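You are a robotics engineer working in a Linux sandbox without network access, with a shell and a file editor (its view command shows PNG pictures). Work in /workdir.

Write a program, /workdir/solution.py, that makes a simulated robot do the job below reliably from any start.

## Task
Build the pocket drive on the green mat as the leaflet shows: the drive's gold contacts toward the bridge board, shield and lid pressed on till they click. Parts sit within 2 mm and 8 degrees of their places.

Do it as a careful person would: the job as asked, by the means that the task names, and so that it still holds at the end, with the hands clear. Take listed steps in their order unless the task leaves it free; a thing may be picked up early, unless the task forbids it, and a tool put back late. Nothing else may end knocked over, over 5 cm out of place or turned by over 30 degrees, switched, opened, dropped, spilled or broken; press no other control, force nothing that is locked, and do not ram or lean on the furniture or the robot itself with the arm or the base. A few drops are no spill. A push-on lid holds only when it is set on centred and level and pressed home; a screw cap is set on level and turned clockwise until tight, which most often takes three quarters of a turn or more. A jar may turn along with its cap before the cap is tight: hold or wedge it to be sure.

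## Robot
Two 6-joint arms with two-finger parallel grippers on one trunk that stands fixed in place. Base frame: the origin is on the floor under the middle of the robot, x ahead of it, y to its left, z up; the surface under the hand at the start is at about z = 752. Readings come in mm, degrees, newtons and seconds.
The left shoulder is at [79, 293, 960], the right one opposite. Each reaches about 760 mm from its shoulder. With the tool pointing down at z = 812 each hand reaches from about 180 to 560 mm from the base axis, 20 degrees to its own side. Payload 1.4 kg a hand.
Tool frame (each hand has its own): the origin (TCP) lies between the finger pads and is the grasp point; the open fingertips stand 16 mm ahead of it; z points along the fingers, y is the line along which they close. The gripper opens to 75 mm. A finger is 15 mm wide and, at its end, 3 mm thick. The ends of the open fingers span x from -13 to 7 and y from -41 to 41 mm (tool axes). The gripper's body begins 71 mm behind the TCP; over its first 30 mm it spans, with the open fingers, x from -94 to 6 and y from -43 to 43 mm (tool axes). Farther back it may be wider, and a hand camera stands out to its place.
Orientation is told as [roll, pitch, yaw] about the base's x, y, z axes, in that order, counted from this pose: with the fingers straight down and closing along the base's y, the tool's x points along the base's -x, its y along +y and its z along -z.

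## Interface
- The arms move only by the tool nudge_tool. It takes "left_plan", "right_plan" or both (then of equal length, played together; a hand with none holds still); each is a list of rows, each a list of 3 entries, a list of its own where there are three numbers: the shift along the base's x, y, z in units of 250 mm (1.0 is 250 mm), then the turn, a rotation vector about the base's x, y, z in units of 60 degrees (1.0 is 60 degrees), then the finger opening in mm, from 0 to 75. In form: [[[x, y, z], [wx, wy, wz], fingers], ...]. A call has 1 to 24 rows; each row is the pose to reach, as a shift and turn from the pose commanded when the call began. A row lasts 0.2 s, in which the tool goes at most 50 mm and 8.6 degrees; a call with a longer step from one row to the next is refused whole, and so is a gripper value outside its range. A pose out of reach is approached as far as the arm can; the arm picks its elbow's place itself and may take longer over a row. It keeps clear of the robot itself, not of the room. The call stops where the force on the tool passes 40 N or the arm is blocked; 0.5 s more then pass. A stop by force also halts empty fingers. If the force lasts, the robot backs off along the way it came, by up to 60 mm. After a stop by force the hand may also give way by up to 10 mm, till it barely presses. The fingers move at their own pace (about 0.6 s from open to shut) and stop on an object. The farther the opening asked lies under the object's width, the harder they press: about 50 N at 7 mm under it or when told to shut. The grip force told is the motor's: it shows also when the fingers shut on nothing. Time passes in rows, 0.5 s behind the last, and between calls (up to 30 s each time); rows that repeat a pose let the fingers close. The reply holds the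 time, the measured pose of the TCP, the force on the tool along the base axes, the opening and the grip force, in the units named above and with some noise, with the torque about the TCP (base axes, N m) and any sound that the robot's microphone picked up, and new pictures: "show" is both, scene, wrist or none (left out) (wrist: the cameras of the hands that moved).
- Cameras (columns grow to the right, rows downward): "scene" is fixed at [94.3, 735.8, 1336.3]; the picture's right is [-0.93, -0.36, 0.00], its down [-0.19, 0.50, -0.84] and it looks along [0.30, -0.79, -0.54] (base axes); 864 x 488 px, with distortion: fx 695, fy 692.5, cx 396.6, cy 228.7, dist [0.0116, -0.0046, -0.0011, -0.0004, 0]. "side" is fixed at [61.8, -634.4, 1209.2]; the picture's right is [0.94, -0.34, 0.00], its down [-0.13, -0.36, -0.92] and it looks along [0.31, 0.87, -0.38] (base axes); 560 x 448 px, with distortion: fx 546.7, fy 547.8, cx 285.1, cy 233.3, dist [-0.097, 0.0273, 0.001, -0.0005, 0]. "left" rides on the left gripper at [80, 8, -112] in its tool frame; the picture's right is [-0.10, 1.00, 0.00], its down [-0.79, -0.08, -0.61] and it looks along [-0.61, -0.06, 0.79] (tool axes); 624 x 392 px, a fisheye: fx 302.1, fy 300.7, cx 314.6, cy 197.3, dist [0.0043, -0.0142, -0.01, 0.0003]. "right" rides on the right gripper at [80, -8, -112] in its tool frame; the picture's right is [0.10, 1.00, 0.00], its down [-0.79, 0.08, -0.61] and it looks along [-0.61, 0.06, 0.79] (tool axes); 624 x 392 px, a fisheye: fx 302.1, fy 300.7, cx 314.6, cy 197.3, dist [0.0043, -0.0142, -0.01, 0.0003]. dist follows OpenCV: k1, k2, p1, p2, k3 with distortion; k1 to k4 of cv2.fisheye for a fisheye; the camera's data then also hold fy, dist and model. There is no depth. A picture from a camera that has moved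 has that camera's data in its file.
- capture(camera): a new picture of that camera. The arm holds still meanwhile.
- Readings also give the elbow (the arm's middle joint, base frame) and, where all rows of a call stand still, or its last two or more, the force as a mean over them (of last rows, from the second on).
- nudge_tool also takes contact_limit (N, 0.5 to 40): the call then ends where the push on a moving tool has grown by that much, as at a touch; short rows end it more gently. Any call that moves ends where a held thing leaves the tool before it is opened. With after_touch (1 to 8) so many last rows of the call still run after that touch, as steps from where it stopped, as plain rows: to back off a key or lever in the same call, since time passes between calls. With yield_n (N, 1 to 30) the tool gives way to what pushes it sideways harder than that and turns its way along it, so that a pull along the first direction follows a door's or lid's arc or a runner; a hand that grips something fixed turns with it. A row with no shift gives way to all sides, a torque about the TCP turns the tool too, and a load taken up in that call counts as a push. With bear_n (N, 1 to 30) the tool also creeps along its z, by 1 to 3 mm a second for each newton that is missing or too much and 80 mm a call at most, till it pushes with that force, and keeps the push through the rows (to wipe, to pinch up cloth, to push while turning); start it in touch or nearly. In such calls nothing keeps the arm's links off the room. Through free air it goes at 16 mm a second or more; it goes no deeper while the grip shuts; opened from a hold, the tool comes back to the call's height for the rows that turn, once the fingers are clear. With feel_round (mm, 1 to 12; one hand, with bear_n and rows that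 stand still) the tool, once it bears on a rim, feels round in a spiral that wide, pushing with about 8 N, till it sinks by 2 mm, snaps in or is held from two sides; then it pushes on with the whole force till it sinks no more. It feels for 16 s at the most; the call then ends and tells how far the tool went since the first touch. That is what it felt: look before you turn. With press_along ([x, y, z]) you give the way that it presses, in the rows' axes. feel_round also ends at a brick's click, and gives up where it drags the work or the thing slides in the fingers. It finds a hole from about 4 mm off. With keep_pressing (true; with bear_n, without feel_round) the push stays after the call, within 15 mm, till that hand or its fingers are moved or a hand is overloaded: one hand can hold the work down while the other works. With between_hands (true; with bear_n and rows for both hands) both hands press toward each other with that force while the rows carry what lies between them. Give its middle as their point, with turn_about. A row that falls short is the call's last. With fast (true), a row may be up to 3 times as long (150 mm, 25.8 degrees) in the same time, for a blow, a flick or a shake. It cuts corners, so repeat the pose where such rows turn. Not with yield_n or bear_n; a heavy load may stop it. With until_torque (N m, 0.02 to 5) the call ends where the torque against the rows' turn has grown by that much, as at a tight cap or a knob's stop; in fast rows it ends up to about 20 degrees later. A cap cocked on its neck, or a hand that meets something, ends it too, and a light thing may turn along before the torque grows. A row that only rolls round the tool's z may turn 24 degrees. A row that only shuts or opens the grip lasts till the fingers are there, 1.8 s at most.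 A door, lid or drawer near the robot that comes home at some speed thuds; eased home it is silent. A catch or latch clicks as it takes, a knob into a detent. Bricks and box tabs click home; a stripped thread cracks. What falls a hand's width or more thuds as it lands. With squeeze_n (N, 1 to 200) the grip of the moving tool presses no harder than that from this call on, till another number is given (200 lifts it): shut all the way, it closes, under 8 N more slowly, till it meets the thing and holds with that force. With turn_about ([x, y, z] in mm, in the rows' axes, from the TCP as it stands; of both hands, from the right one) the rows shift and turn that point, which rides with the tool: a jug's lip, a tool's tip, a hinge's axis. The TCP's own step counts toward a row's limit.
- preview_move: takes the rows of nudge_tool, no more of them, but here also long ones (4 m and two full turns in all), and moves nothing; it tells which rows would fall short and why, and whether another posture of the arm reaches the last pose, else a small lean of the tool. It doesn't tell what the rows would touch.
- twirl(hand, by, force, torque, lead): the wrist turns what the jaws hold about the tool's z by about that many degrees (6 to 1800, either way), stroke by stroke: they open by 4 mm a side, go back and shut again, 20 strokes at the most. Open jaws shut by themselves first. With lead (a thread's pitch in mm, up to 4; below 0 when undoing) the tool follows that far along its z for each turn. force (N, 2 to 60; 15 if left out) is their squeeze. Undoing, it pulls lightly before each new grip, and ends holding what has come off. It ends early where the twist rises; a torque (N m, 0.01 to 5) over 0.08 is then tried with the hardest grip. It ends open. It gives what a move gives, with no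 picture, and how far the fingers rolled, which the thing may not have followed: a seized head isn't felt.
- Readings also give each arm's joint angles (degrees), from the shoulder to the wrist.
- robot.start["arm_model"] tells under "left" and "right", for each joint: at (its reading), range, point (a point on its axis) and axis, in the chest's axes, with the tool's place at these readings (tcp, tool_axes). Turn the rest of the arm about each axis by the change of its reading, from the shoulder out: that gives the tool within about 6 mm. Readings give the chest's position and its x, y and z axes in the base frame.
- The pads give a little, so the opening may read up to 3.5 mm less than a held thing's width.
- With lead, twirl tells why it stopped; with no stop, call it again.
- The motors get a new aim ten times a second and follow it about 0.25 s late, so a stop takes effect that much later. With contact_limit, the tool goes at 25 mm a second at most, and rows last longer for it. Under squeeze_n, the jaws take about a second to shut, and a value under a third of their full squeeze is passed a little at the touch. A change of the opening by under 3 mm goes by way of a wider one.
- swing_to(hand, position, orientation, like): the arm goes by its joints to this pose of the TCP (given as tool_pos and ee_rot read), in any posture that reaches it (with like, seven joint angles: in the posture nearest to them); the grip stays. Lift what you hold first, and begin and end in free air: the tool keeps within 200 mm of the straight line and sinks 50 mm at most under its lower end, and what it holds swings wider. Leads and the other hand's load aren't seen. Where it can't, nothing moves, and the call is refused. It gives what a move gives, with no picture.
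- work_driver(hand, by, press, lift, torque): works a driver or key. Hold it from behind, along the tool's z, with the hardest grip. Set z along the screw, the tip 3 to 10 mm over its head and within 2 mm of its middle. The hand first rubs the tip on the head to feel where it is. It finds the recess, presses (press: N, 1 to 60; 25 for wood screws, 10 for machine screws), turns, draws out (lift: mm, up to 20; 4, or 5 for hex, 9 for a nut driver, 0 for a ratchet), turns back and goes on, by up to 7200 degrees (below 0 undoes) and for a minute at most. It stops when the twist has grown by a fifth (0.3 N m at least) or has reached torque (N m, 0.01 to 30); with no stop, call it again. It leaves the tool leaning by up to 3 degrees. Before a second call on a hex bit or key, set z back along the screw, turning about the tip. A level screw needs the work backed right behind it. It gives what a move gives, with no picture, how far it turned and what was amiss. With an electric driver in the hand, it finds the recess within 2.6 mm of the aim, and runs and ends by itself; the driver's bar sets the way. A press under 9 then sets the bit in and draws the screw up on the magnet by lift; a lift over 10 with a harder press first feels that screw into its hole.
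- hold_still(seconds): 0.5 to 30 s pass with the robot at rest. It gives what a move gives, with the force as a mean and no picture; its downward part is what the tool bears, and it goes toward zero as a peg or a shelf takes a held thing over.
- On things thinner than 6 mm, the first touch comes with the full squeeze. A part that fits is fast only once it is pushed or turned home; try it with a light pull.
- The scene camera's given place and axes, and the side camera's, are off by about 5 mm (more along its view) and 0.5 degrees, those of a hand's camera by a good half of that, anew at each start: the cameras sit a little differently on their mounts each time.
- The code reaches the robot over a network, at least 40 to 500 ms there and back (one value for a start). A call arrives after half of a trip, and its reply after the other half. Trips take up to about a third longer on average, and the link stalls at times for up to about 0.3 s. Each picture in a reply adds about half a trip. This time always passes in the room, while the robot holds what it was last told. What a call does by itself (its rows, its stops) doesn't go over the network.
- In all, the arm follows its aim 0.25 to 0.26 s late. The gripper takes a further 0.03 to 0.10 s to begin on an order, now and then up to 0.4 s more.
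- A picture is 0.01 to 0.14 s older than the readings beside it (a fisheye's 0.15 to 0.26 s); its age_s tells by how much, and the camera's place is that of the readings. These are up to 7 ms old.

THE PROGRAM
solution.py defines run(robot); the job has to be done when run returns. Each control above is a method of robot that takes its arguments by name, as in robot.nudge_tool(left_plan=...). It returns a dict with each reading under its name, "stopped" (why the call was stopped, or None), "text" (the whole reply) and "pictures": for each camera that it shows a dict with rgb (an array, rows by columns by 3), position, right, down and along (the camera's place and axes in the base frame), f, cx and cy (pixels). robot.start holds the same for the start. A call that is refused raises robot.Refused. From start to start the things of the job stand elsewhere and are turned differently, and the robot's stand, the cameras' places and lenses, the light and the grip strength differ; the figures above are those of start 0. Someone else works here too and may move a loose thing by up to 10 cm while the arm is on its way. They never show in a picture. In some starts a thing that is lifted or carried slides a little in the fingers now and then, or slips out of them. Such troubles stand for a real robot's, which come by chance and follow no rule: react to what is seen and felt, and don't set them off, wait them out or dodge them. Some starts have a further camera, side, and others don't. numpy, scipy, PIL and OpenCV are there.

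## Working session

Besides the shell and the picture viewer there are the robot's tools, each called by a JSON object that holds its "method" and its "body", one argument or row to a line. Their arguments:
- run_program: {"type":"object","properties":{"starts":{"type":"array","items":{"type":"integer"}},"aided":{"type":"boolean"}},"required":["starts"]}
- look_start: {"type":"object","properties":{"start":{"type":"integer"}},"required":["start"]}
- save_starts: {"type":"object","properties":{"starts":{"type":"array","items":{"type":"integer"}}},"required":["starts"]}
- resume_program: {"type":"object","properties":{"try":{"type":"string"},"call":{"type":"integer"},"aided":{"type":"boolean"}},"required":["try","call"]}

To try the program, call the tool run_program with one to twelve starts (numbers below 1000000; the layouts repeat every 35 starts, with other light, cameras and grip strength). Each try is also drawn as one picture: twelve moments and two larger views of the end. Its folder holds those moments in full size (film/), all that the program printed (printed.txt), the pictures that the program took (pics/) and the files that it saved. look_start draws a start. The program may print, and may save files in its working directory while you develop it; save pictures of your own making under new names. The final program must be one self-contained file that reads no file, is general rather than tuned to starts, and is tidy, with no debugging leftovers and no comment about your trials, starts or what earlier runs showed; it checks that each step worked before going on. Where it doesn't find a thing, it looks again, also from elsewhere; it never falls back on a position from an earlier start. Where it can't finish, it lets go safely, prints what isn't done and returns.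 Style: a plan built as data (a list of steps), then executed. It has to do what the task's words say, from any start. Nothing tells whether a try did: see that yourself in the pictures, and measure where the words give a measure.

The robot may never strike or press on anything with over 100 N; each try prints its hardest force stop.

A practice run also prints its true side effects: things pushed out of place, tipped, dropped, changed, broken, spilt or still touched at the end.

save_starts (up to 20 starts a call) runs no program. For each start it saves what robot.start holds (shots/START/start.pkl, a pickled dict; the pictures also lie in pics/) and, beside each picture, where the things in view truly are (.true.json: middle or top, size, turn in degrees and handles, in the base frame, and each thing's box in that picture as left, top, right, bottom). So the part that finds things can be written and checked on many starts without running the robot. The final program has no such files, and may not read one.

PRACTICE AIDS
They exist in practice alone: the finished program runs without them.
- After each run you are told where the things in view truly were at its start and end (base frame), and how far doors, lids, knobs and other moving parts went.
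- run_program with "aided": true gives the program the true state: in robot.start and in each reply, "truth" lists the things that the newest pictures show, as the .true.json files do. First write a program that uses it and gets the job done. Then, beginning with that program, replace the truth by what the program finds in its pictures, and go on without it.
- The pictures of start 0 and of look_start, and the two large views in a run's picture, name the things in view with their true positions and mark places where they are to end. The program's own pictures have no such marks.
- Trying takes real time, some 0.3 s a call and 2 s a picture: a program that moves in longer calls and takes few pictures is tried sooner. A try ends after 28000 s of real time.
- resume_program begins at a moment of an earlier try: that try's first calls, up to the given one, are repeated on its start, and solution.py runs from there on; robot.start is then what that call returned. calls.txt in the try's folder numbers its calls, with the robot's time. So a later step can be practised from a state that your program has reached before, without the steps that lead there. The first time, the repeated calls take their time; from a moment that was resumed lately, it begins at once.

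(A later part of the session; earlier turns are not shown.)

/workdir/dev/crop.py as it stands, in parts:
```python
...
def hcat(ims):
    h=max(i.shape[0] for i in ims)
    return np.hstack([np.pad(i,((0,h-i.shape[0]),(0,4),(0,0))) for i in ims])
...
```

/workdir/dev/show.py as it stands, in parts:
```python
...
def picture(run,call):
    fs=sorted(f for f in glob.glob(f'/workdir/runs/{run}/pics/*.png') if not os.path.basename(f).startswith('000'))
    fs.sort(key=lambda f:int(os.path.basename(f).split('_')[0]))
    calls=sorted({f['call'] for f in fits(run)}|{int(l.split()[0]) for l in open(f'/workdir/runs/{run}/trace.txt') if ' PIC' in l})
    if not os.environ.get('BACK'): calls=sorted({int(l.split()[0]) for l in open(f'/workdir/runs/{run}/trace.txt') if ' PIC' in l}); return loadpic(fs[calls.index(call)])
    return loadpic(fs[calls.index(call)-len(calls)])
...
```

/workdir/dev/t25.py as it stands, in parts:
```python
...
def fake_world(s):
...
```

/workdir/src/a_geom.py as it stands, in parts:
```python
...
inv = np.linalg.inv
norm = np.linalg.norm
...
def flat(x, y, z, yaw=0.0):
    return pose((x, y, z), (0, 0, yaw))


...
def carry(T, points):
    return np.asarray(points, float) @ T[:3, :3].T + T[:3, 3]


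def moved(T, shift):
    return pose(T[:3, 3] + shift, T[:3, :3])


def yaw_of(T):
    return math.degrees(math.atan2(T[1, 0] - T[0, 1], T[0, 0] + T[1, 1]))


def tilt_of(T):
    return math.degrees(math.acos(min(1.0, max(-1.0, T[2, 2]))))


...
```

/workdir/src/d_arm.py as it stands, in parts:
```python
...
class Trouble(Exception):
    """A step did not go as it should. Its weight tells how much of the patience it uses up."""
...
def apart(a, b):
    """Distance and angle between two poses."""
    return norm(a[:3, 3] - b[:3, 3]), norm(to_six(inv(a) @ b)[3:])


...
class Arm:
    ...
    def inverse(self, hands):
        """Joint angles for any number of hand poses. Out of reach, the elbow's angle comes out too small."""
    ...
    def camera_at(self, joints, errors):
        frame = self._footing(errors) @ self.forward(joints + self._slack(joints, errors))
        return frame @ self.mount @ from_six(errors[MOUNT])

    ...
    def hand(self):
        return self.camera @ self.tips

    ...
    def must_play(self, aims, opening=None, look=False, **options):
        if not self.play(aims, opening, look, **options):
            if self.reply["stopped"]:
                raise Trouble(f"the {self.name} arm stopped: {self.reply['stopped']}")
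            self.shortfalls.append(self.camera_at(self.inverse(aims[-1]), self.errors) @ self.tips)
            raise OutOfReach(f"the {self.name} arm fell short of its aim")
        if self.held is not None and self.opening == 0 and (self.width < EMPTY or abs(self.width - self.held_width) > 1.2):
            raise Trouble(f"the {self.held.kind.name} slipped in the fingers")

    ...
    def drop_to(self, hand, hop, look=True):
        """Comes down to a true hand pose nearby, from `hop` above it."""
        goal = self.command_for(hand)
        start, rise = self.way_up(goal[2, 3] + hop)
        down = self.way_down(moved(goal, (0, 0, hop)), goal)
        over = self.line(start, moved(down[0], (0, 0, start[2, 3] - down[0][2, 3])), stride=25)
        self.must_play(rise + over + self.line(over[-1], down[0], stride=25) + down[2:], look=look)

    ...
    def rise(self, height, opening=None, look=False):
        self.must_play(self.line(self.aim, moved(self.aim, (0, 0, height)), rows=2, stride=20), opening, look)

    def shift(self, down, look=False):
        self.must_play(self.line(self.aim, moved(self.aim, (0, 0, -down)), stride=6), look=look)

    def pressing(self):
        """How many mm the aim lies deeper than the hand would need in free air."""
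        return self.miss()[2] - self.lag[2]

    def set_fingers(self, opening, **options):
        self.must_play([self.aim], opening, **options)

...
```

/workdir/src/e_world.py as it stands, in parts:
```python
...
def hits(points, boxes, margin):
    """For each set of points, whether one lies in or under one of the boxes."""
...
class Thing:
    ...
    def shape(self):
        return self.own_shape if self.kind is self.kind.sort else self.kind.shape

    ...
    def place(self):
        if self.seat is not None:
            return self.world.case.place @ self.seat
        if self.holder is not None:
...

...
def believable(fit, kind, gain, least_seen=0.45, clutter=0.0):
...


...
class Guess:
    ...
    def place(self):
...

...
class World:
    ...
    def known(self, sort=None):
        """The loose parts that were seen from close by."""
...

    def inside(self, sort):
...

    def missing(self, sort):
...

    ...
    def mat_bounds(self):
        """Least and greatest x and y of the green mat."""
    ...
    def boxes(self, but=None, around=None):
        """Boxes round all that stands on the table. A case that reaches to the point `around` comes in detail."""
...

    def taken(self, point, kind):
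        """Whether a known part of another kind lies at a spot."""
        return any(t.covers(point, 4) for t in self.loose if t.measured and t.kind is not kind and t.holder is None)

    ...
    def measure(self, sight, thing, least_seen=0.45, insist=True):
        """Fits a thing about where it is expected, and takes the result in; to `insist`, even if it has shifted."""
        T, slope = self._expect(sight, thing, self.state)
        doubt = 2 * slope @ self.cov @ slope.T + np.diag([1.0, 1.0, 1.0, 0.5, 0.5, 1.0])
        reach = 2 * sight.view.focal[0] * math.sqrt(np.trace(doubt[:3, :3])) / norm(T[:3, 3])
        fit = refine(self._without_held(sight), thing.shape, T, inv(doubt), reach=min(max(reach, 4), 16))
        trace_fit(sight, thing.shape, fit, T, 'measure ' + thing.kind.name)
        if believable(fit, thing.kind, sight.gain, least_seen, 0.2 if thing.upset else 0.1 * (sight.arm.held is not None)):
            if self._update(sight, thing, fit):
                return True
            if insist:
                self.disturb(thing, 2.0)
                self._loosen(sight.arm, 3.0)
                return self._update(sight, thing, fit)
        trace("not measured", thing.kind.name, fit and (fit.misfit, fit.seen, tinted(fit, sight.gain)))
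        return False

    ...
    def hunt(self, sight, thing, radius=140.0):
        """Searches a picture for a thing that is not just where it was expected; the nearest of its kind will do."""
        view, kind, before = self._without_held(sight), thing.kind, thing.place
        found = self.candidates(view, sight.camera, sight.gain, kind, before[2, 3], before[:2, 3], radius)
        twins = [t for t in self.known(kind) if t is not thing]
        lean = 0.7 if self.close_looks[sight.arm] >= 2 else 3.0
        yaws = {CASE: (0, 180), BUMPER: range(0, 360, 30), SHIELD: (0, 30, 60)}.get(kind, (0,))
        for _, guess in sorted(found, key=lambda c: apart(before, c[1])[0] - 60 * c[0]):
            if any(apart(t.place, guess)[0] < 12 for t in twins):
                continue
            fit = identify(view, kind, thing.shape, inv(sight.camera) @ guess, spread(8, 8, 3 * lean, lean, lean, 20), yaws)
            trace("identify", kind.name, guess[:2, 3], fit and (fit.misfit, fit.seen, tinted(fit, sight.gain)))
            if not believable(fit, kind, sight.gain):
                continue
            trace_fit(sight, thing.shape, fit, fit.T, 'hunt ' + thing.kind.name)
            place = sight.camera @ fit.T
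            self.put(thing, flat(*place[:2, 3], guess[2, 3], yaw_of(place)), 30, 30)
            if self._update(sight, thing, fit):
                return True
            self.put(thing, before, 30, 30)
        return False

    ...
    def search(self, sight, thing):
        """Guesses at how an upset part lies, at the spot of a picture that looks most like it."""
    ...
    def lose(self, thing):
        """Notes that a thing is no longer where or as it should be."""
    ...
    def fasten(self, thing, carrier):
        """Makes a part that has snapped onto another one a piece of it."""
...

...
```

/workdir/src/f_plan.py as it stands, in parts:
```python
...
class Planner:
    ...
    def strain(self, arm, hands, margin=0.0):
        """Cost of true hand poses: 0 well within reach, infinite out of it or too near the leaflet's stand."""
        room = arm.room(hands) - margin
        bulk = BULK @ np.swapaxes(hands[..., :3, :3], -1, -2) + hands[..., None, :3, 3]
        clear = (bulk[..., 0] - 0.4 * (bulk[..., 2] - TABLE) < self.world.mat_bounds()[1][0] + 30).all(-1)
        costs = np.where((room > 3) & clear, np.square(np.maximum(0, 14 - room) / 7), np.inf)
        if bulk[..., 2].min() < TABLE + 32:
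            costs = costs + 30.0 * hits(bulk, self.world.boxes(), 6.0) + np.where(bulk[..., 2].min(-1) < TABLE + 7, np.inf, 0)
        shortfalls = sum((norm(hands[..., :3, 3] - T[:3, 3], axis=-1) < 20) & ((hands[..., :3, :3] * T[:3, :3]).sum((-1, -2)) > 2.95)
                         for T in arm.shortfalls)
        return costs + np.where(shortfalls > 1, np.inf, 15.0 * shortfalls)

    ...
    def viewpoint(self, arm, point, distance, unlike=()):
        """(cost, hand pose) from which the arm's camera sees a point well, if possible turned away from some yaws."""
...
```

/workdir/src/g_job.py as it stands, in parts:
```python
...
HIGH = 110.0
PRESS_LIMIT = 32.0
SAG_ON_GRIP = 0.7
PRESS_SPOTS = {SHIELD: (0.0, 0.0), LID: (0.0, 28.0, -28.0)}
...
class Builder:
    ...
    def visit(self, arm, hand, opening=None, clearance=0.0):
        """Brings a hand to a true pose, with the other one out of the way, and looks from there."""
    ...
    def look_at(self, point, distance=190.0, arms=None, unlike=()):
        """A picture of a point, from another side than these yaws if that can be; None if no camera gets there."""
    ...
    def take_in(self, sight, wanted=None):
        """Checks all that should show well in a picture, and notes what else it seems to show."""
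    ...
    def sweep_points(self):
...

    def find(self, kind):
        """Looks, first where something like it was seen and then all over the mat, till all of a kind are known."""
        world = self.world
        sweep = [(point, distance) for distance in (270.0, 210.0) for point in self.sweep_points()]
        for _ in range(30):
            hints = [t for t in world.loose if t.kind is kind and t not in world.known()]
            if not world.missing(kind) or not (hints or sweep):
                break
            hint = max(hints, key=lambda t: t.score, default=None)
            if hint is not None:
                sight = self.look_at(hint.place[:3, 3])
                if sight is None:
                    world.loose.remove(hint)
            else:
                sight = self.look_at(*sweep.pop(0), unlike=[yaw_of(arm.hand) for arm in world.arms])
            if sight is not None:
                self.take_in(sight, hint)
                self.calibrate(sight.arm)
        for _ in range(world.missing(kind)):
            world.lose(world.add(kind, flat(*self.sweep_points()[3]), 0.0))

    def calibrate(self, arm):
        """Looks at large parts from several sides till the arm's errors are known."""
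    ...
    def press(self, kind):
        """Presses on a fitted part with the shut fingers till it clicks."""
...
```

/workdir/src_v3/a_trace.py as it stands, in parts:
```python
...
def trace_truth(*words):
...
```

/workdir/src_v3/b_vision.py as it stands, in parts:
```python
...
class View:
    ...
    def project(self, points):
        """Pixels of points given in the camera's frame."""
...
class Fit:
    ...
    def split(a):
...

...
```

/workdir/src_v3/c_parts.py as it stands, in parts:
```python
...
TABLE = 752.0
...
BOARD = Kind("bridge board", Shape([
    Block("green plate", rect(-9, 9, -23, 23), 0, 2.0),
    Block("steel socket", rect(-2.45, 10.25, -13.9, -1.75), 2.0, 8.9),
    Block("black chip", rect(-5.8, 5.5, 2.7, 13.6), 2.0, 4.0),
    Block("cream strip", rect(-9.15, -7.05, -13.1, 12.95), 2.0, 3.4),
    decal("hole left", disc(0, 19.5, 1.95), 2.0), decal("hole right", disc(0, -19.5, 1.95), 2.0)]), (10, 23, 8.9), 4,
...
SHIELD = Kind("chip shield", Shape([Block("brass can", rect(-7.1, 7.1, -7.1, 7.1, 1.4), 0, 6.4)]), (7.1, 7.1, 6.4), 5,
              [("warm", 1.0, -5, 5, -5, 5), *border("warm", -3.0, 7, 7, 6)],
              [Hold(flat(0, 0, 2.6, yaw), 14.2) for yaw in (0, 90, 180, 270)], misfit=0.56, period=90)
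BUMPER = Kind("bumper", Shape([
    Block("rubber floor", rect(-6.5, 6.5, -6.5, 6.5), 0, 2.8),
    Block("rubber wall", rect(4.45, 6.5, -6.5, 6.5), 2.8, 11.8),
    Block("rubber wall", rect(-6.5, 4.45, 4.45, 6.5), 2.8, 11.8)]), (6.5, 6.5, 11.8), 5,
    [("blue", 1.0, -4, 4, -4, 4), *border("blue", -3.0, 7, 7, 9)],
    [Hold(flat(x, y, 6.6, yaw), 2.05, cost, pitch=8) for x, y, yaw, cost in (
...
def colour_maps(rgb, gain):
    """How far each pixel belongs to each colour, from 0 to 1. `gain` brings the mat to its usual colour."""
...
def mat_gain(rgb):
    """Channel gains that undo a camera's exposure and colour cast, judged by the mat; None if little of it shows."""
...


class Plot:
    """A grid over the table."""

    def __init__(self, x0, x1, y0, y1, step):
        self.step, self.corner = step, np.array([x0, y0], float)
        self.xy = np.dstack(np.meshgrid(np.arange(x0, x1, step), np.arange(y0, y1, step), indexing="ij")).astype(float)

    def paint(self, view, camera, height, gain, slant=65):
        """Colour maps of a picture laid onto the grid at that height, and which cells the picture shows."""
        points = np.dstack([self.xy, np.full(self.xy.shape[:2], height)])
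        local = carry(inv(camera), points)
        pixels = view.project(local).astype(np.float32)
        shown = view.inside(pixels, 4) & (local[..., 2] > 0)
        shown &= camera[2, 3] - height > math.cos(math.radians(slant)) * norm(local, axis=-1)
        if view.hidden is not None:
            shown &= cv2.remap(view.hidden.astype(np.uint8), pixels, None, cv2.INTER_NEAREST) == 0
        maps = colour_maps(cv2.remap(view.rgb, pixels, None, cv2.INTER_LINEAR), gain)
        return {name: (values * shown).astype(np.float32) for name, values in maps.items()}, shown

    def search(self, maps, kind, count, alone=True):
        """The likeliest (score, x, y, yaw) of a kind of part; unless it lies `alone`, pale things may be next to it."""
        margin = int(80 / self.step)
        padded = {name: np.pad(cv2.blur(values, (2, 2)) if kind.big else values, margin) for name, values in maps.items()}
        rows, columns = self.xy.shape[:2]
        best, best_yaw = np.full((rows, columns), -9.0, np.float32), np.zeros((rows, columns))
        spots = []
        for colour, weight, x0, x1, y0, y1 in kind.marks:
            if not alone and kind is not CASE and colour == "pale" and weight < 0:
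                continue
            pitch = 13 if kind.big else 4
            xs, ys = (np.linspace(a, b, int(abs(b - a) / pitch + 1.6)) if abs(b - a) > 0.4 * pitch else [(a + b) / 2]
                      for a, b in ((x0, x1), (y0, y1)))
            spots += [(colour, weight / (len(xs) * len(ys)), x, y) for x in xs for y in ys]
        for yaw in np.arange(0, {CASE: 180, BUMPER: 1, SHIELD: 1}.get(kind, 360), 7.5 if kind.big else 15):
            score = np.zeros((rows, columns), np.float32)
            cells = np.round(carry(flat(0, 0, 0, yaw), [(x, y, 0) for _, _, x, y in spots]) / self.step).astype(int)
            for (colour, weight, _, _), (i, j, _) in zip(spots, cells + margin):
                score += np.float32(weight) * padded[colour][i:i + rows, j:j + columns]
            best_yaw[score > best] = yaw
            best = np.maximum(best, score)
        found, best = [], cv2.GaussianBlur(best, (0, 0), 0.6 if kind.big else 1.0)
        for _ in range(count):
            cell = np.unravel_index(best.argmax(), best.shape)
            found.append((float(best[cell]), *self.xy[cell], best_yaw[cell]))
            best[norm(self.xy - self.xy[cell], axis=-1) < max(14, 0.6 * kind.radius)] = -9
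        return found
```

```bash
cd /workdir && cat > dev/ed.py <<'E'
def sub(path, old, new, count=1):
    path='/workdir/src/'+path
    s=open(path).read()
    assert s.count(old)>=1, (path, old)
    assert count!=1 or s.count(old)==1, (path, old, s.count(old))
    open(path,'w').write(s.replace(old,new))
def span(path, start, end, new):
    path='/workdir/src/'+path
    s=open(path).read()
    assert s.count(start)==1, (path,start,s.count(start))
    a=s.index(start); b=s.index(end,a+1) if end else len(s)
    open(path,'w').write(s[:a]+new+s[b:])
E
cd dev && python - <<'E'
from ed import *
sub('d_arm.py','self.shortfalls.append(self.camera_at(self.inverse(aims[-1]), self.errors) @ self.tips)','self.shortfalls.append(aims[-1])')
sub('f_plan.py','''        shortfalls = sum((norm(hands[..., :3, 3] - T[:3, 3], axis=-1) < 20) & ((hands[..., :3, :3] * T[:3, :3]).sum((-1, -2)) > 2.95)
                         for T in arm.shortfalls)
''','''        shortfalls = sum((norm(hands[..., :3, 3] - T[:3, 3], axis=-1) < 25)
                         & (norm(hands[..., :3, :3] - T[:3, :3], axis=(-2, -1)) < 0.35) for T in arm.shortfalls)
''')
# (d) the mat's edge and blue neighbours
sub('c_parts.py','''        maps = colour_maps(cv2.remap(view.rgb, pixels, None, cv2.INTER_LINEAR), gain)
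''','''        maps = colour_maps(cv2.remap(view.rgb, pixels, None, cv2.INTER_LINEAR), gain)
        blue = ((maps["blue"] > 0.3) & shown).astype(np.uint8)
        sheets = cv2.morphologyEx(blue, cv2.MORPH_OPEN, cv2.getStructuringElement(cv2.MORPH_ELLIPSE, (int(16 / self.step) * 2 + 1,) * 2))
        maps["blue"] *= 1 - cv2.dilate(sheets, np.ones((3, 3), np.uint8))
''')
sub('e_world.py','''    def taken(self, point, kind):''','''    def clutter(self, thing, point):
        """How much worse a small part at this point may fit, for the mat's edge or other things that show behind it."""
        low, high = self.mat_bounds()
        at_edge = np.minimum(point[:2] - low, high - point[:2]).min() < 25
        crowded = point[2] < TABLE + 5 and hits(np.array([[(*point[:2], TABLE)]]), self.boxes(thing), 20.0)[0]
        return 0.16 * (not thing.kind.big and (at_edge or crowded))

    def taken(self, point, kind):''')
sub('e_world.py','''        if believable(fit, thing.kind, sight.gain, least_seen, 0.2 if thing.upset else 0.1 * (sight.arm.held is not None)):
''','''        clutter = max(0.2 * thing.upset, 0.1 * (sight.arm.held is not None), self.clutter(thing, thing.place[:3, 3]))
        if believable(fit, thing.kind, sight.gain, least_seen, clutter):
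''')
sub('e_world.py','''            if not believable(fit, kind, sight.gain):
                continue
''','''            if not believable(fit, kind, sight.gain, clutter=self.clutter(thing, guess[:3, 3])):
                continue
''')
span('g_job.py','''        sweep = [(point, distance) for distance in (270.0''','''        for _ in range(world.missing(kind)):''','''        sweep, looks = [(point, distance) for distance in (270.0, 210.0) for point in self.sweep_points()], []

        def sides_tried(thing):
            return [yaw for place, yaw in looks if apart(place, thing.place)[0] < 25]

        for _ in range(30):
            hints = [t for t in world.loose if t.kind is kind and t not in world.known() and len(sides_tried(t)) < 3]
            if not world.missing(kind) or not (hints or sweep):
                break
            hint = max(hints, key=lambda t: t.score - 0.3 * len(sides_tried(t)), default=None)
            if hint is not None:
                sight = self.look_at(hint.place[:3, 3], unlike=sides_tried(hint))
                looks.append((hint.place, yaw_of(sight.arm.hand) if sight else 0.0))
            else:
                sight = self.look_at(*sweep.pop(0), unlike=[yaw_of(arm.hand) for arm in world.arms])
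            if sight is not None:
                self.take_in(sight, hint)
                self.calibrate(sight.arm)
''')
E
sed -n '/def press/,/def clear_hands/p' ../src/g_job.py | head -3; cat > t63.py <<'E'
from t25 import *
from t31 import *
trace=lambda *a:None
w=fake_world(19); P=Planner(w); print(w.mat_bounds())
for pt in ((673,206,752),(690,0,752),(690,-230,752),(300,0,752),(450,0,752),(434,240,752)):
  for a in w.arms:
    yaws=[];o=[]
    for k in range(3):
        c,h=P.viewpoint(a,np.array(pt,float),170,yaws); yaws.append(yaw_of(h)); cam=h@inv(a.tips)
        d=np.array(pt)-cam[:3,3]; o.append('c%.1f yaw%d tilt%d slant%d d%d z%d'%(c,yaws[-1],tilt_of(h),np.degrees(np.arccos(-d[2]/norm(d))),norm(d),h[2,3]-752))
    print(pt,a.name,o)
run='021_start19'
for n in (12,17,20,47):
    v=picture(run,n); plot=Plot(380,490,180,300,2.0); maps,_=plot.paint(v,v.told,757,mat_gain(v.rgb),72); print(n,np.round(plot.search(maps,BUMPER,2),2).tolist())
E
python t63.py; python t25.py 8 19 4 9
```

```text
    def press(self, kind):
        """Presses on a fitted part with the shut fingers till it clicks."""
        world = self.world
(array([ 312., -248.]), array([716., 236.]))
(673, 206, 752) left ['c9.8 yaw-90 tilt25 slant27 d194 z53', 'c9.9 yaw90 tilt25 slant28 d188 z53', 'c11.8 yaw0 tilt36 slant51 d169 z48']
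(673, 206, 752) right ['cinf yaw0 tilt0 slant15 d172 z38', 'cinf yaw0 tilt0 slant15 d172 z38', 'cinf yaw0 tilt0 slant15 d172 z38']
(690, 0, 752) left ['c19.7 yaw75 tilt40 slant37 d194 z62', 'c19.8 yaw-120 tilt40 slant35 d203 z62', 'c25.0 yaw-135 tilt40 slant35 d203 z62']
(690, 0, 752) right ['c19.7 yaw-75 tilt40 slant37 d195 z62', 'c19.8 yaw119 tilt40 slant35 d202 z62', 'c25.0 yaw135 tilt40 slant35 d202 z62']
(690, -230, 752) left ['cinf yaw0 tilt0 slant15 d172 z38', 'cinf yaw0 tilt0 slant15 d172 z38', 'cinf yaw0 tilt0 slant15 d172 z38']
(690, -230, 752) right ['c9.9 yaw-90 tilt25 slant28 d188 z53', 'c10.1 yaw105 tilt25 slant27 d193 z53', 'c15.1 yaw64 tilt30 slant39 d186 z53']
(300, 0, 752) left ['c2.5 yaw-45 tilt0 slant15 d172 z38', 'c3.2 yaw45 tilt0 slant15 d172 z38', 'c4.4 yaw-135 tilt11 slant28 d169 z41']
(300, 0, 752) right ['c2.5 yaw45 tilt0 slant15 d172 z38', 'c3.1 yaw-45 tilt0 slant15 d172 z38', 'c4.4 yaw135 tilt0 slant23 d180 z38']
(450, 0, 752) left ['c3.3 yaw59 tilt0 slant15 d172 z38', 'c3.4 yaw-120 tilt0 slant15 d172 z38', 'c3.7 yaw-30 tilt11 slant28 d169 z41']
(450, 0, 752) right ['c3.1 yaw-45 tilt0 slant15 d172 z38', 'c3.4 yaw119 tilt0 slant15 d172 z38', 'c4.6 yaw29 tilt11 slant28 d169 z41']
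(434, 240, 752) left ['c2.4 yaw0 tilt0 slant15 d172 z38', 'c3.1 yaw-90 tilt0 slant15 d172 z38', 'c3.2 yaw90 tilt0 slant15 d172 z38']
(434, 240, 752) right ['c10.4 yaw165 tilt25 slant27 d193 z53', 'c11.8 yaw-59 tilt25 slant28 d188 z53', 'c15.2 yaw59 tilt42 slant57 d170 z48']
12 [[0.22, 434.0, 242.0, 0.0], [0.09, 450.0, 268.0, 0.0]]
17 [[0.16, 434.0, 242.0, 0.0], [0.07, 400.0, 268.0, 0.0]]
20 [[0.16, 432.0, 242.0, 0.0], [0.08, 398.0, 268.0, 0.0]]
47 [[0.74, 434.0, 230.0, 0.0], [0.69, 408.0, 256.0, 0.0]]
8 brL(p8,r0,w12,2) chL(p0,r0,w14,2) buL(p0,r0,w2,2) buR(p8,r0,w2,3) buR(p0,r0,w2,9)>464,-32,59 buL(p0,r0,w2,2) buR(p0,r0,w2,10)>410,-104,150 buL(p0,r0,w2,3) drL(p-8,r-9,w53,34)>410,-50,29 drL(p0,r0,w53,1) liL(p38,r4,w63,42)>410,-68,29 liL(p0,r0,w63,0) 4/10s
19 brL(p-8,r0,w12,3) chL(p0,r0,w14,2) buL(p0,r0,w2,2) buR(p0,r0,w2,2) buR(p0,r0,w2,3) buL(p38,r0,w13,29)>468,34,-150 buR(p0,r0,w2,2) drL(p8,r0,w53,11)>468,16,-59 drR(p0,r0,w53,1) liR(p16,r0,w63,14)>522,-74,119 liR(p0,r0,w63,0) 4/10s
4 caL(p32,r0,w64,28)>404,34,150 brL(p0,r0,w12,1) chL(p0,r0,w14,2) buL(p0,r0,w2,2) buR(p0,r0,w2,2) buR(p0,r0,w2,2) buR(p8,r0,w2,4) drL(p0,r0,w53,1) liR(p0,r0,w63,1) 10/14s
9 caL(p24,r0,w64,28)>460,42,-120 brL(p-8,r0,w12,1) chL(p8,r0,w14,3) buL(p0,r0,w2,2) buL(p0,r0,w2,2) buL(p8,r0,w2,3) buL(p32,r0,w13,24)>442,-66,59 buL(p0,r0,w2,2) drL(p0,r0,w53,0) liR(p16,r0,w63,11)>406,-102,-120 liL(p0,r0,w63,1) 9/15s
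```

```bash
cd /workdir/dev && cat > t64.py <<'E'
from t31 import *
run='021_start19'; ims=[]
for n in (12,17,20,47):
    v=picture(run,n); plot=Plot(380,490,190,310,2.0); g=mat_gain(v.rgb); maps,_=plot.paint(v,v.told,757,g,72)
    px=v.project(carry(inv(v.told),np.dstack([plot.xy,np.full(plot.xy.shape[:2],757.)]))).astype(np.float32)
    im=cv2.remap(v.rgb,px,None,cv2.INTER_LINEAR); raw=colour_maps(im,g)['blue']
    col=[im[...,::-1]]+[np.dstack([m*255]*3).astype(np.uint8) for m in (raw,maps['blue'])]
    ims.append(cv2.resize(np.vstack(col),None,fx=4,fy=4,interpolation=cv2.INTER_NEAREST)); print((im[25,45]*g).round(),(im[27,26]*g).round(),g)
cv2.imwrite('/workdir/view/s1.png',hcat(ims))
E
python t64.py
```

```text
[ 56.  86. 109.] [ 35.  76. 115.] [0.72 0.76 0.65]
[ 57.  87. 108.] [ 36.  86. 131.] [0.78 0.82 0.71]
[ 56.  85. 107.] [ 35.  85. 129.] [0.83 0.87 0.75]
[35. 37. 34.] [ 45.  73. 101.] [0.8 0.8 0.7]
```

View /workdir/view/s1.png

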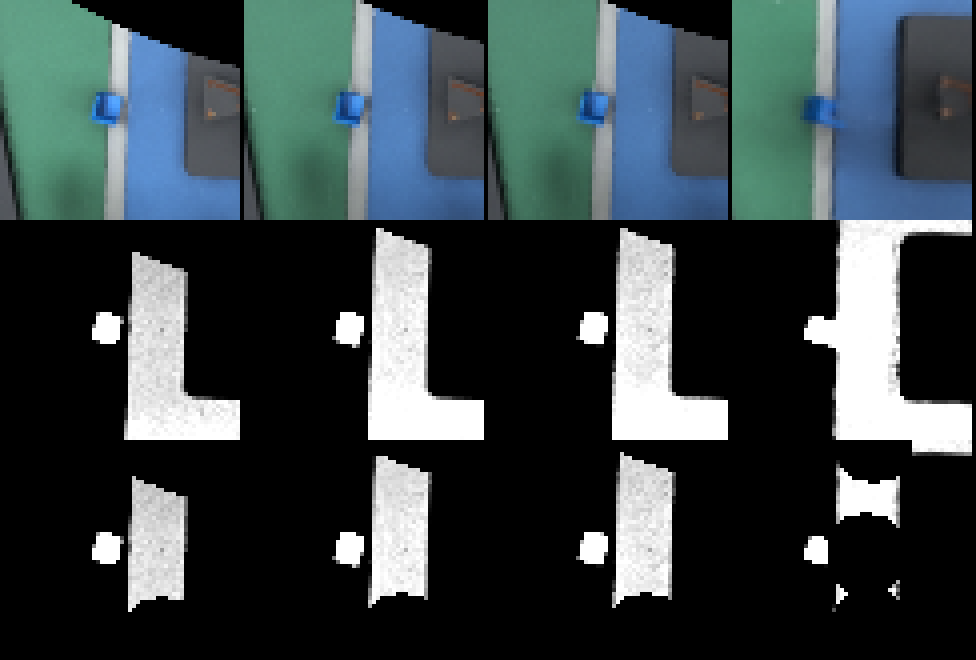

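```bash
cd /workdir/dev && python - <<'E'
from ed import *
span('c_parts.py','''        blue = ((maps["blue"] > 0.3)''','''        return {name: (values * shown)''','')
sub('c_parts.py','''        margin = int(80 / self.step)
''','''        margin = int(80 / self.step)
        if kind is BUMPER:
            maps = {"blue": without_stripes(maps["blue"], int(20 / self.step) * 2 + 1)}
''')
sub('c_parts.py','''class Plot:''','''def without_stripes(values, length):
    """A colour map without what runs on along x for so many cells, such as the edge of a neighbouring mat."""
    stripes = cv2.morphologyEx((values > 0.3).astype(np.uint8), cv2.MORPH_OPEN, np.ones((length, 1), np.uint8), borderValue=0)
    return values * (1 - cv2.dilate(stripes, np.ones((3, 3), np.uint8)))


class Plot:''')
span('g_job.py','    def press(self, kind):','    def clear_hands','''    def press(self, kind):
        """Presses on a fitted part with the shut fingers till it clicks, or firmly if it clicked as it was set on."""
        world = self.world
        thing = world.inside(kind)[0]
        arm, yaw = thing.move.arm, yaw_of(thing.move.grip)
        for along in PRESS_SPOTS[kind]:
            if thing.clicked and thing.checked:
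                break
            top = thing.place @ flat(along, 0, kind.half[2], yaw)
            sight = self.visit(arm, moved(top, (0, 0, 12.0)), 75.0)
            world.measure(sight, world.case, 0.12)
            top = thing.place @ flat(along, 0, kind.half[2], yaw)
            arm.snapped, limit = False, FIRM_PRESS if thing.clicked else PRESS_LIMIT
            arm.set_fingers(1.0)
            arm.drop_to(moved(top, (0, 0, -4.0)), 14.0, look=False)
            while not arm.snapped and arm.force[2] < limit and arm.pressing() < 20.0 and arm.hand[2, 3] > top[2, 3] - 6:
                arm.shift(2.5)
            arm.rise(max(0.0, arm.pressing()) + 16.0, look=True)
            thing.clicked, thing.checked = thing.clicked or arm.snapped, True
            trace_truth(kind.name.split()[-1], "lower", "bridge")
        if not thing.clicked:
            world.lose(thing)
            raise Trouble(f"the {kind.name} did not click")
        if kind is SHIELD and not world.inside(BOARD)[0].riders:
            world.fasten(thing, world.inside(BOARD)[0])
            world.inside(BOARD)[0].checked = False

''')
sub('g_job.py','PRESS_LIMIT = 32.0','FIRM_PRESS, PRESS_LIMIT = 12.0, 32.0')
E
grep -n "checked" ../src/*.py; grep -h -B3 -A3 "heard" ../runs/021_start9/trace.txt | cut -c1-170 | head -20
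```

```text
../src/e_world.py:44:        self.measured = self.upset = self.checked = self.clicked = False
../src/e_world.py:360:        """Notes what a far picture seems to show of the missing parts, to be checked from close by."""
../src/g_job.py:395:                thing.checked, thing.clicked = False, arm.snapped
../src/g_job.py:468:        things = [t for t in world.fitted if t.kind in kinds and not t.checked and not world.inside(LID)
../src/g_job.py:480:                thing.checked = sum(m < 1 for m in guess.misfits) >= 2 and np.less(sizes, TOLERANCES[thing.kind]).all()
../src/g_job.py:481:                trace("checked", thing.kind.name, off, sizes[1], thing.checked)
../src/g_job.py:482:            if all(thing.checked for thing in things):
../src/g_job.py:486:            if thing.checked:
../src/g_job.py:490:        if not all(thing.checked for thing in things):
../src/g_job.py:491:            raise Trouble(f"a {next(t for t in things if not t.checked).kind.name} sits askew")
../src/g_job.py:499:            if thing.clicked and thing.checked:
../src/g_job.py:511:            thing.clicked, thing.checked = thing.clicked or arm.snapped, True
../src/g_job.py:518:            world.inside(BOARD)[0].checked = False
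../src/g_job.py:530:            thing.checked = False
54   . l 185.80 [428.6  -2.  777.5 -30.8] miss [-0.1  0.2  2.6] F [0.1 0.2 0.3] w 74.90 0.00 q [38 66 44 68 87 11] PIC 
54 update case [-0.   -0.22 -0.24  0.27  0.35 -0.02] 2.09 0.35 0.97
55   . l 189.70 [428.1  -2.3 775.5 -30.6] miss [-0.7  0.1  0.4] F [-2.1  2.6  0.2] w 0.00 30.10 q [38 67 43 68 87 11]  
56   . l 191.50 [428.7  -1.3 763.6 -30.6] miss [-0.   0.7  5.1] F [-3.2  3.2  5.8] w 0.00 30.30 q [38 67 45 66 87 11]   heard: snap
57   . l 192.80 [429.2  -2.3 776.5 -30.6] miss [ 0.6 -0.1 -0.9] F [-1.9  2.1 -0.3] w 0.00 29.80 q [38 67 43 68 87 11] PIC 
57     truth half 444,42 y-120 t0 z0 | board in 43.9,-0.1 y0 t0 z4 | shield in 43.0,7.5 y-1 t0 z6
57 ===== bumper 1 into its pocket
--
174   . l 495.20 [442.6  39.5 768.6  59.9] miss [0.9 0.4 5. ] F [1.2 1.4 7.4] w 0.00 22.20 q [28 50 78 50 87 92]  
175   . l 496.10 [442.5  39.4 767.9  60.1] miss [0.8 0.4 6.8] F [1.1 0.5 9.9] w 0.00 21.80 q [28 50 78 50 87 92]  
176   . l 497.00 [442.3  39.1 767.4  60.1] miss [0.6 0.1 8.8] F [ 0.4  2.6 12.3] w 0.00 21.80 q [28 50 78 50 87 92]  
177   . l 497.80 [442.5  39.5 765.9  60.1] miss [0.7 0.4 9.8] F [-0.2  2.1 13.9] w 0.00 21.20 q [28 50 78 49 87 92]   heard: snap
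178   . l 499.00 [441.5  39.2 777.9  59.9] miss [-0.3  0.3 -1.9] F [ 0.  -0.1 -1.7] w 0.00 21.60 q [28 49 78 51 87 92] PIC 
178     truth half 444,41 y-120 t0 z0 | board in 43.9,-0.1 y0 t0 z4 | lid in -0.0,0.0 y0 t0 z6
178 ===== hands clear
```

```bash
cd /workdir/dev && python - <<'E'
from ed import *
sub('e_world.py','self.checked = self.clicked = False','self.checked = self.pressed = self.clicked = False')
sub('g_job.py','thing.checked, thing.clicked = False, arm.snapped','thing.checked, thing.pressed, thing.clicked = False, False, arm.snapped')
sub('g_job.py','if thing.clicked and thing.checked:','if thing.clicked and thing.pressed:')
sub('g_job.py','thing.clicked, thing.checked = thing.clicked or arm.snapped, True','thing.clicked, thing.pressed = thing.clicked or arm.snapped, True')
E
sed -i 's/Plot(380,490,180,300,2.0)/Plot(380,490,180,252,2.0)/' t63.py; python t63.py | tail -n 4; cd .. && ./build.sh && python -c "import ast;ast.parse(open('solution.py').read())" && python -m pyflakes solution.py
```

```text
12 [[0.89, 434.0, 242.0, 0.0], [0.0, 380.0, 180.0, 0.0]]
17 [[0.9, 434.0, 242.0, 0.0], [0.0, 380.0, 180.0, 0.0]]
20 [[0.89, 434.0, 242.0, 0.0], [0.0, 380.0, 180.0, 0.0]]
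47 [[0.85, 434.0, 232.0, 0.0], [0.0, 380.0, 180.0, 0.0]]
2418 solution.py
python3.13: No module named pyflakes
```

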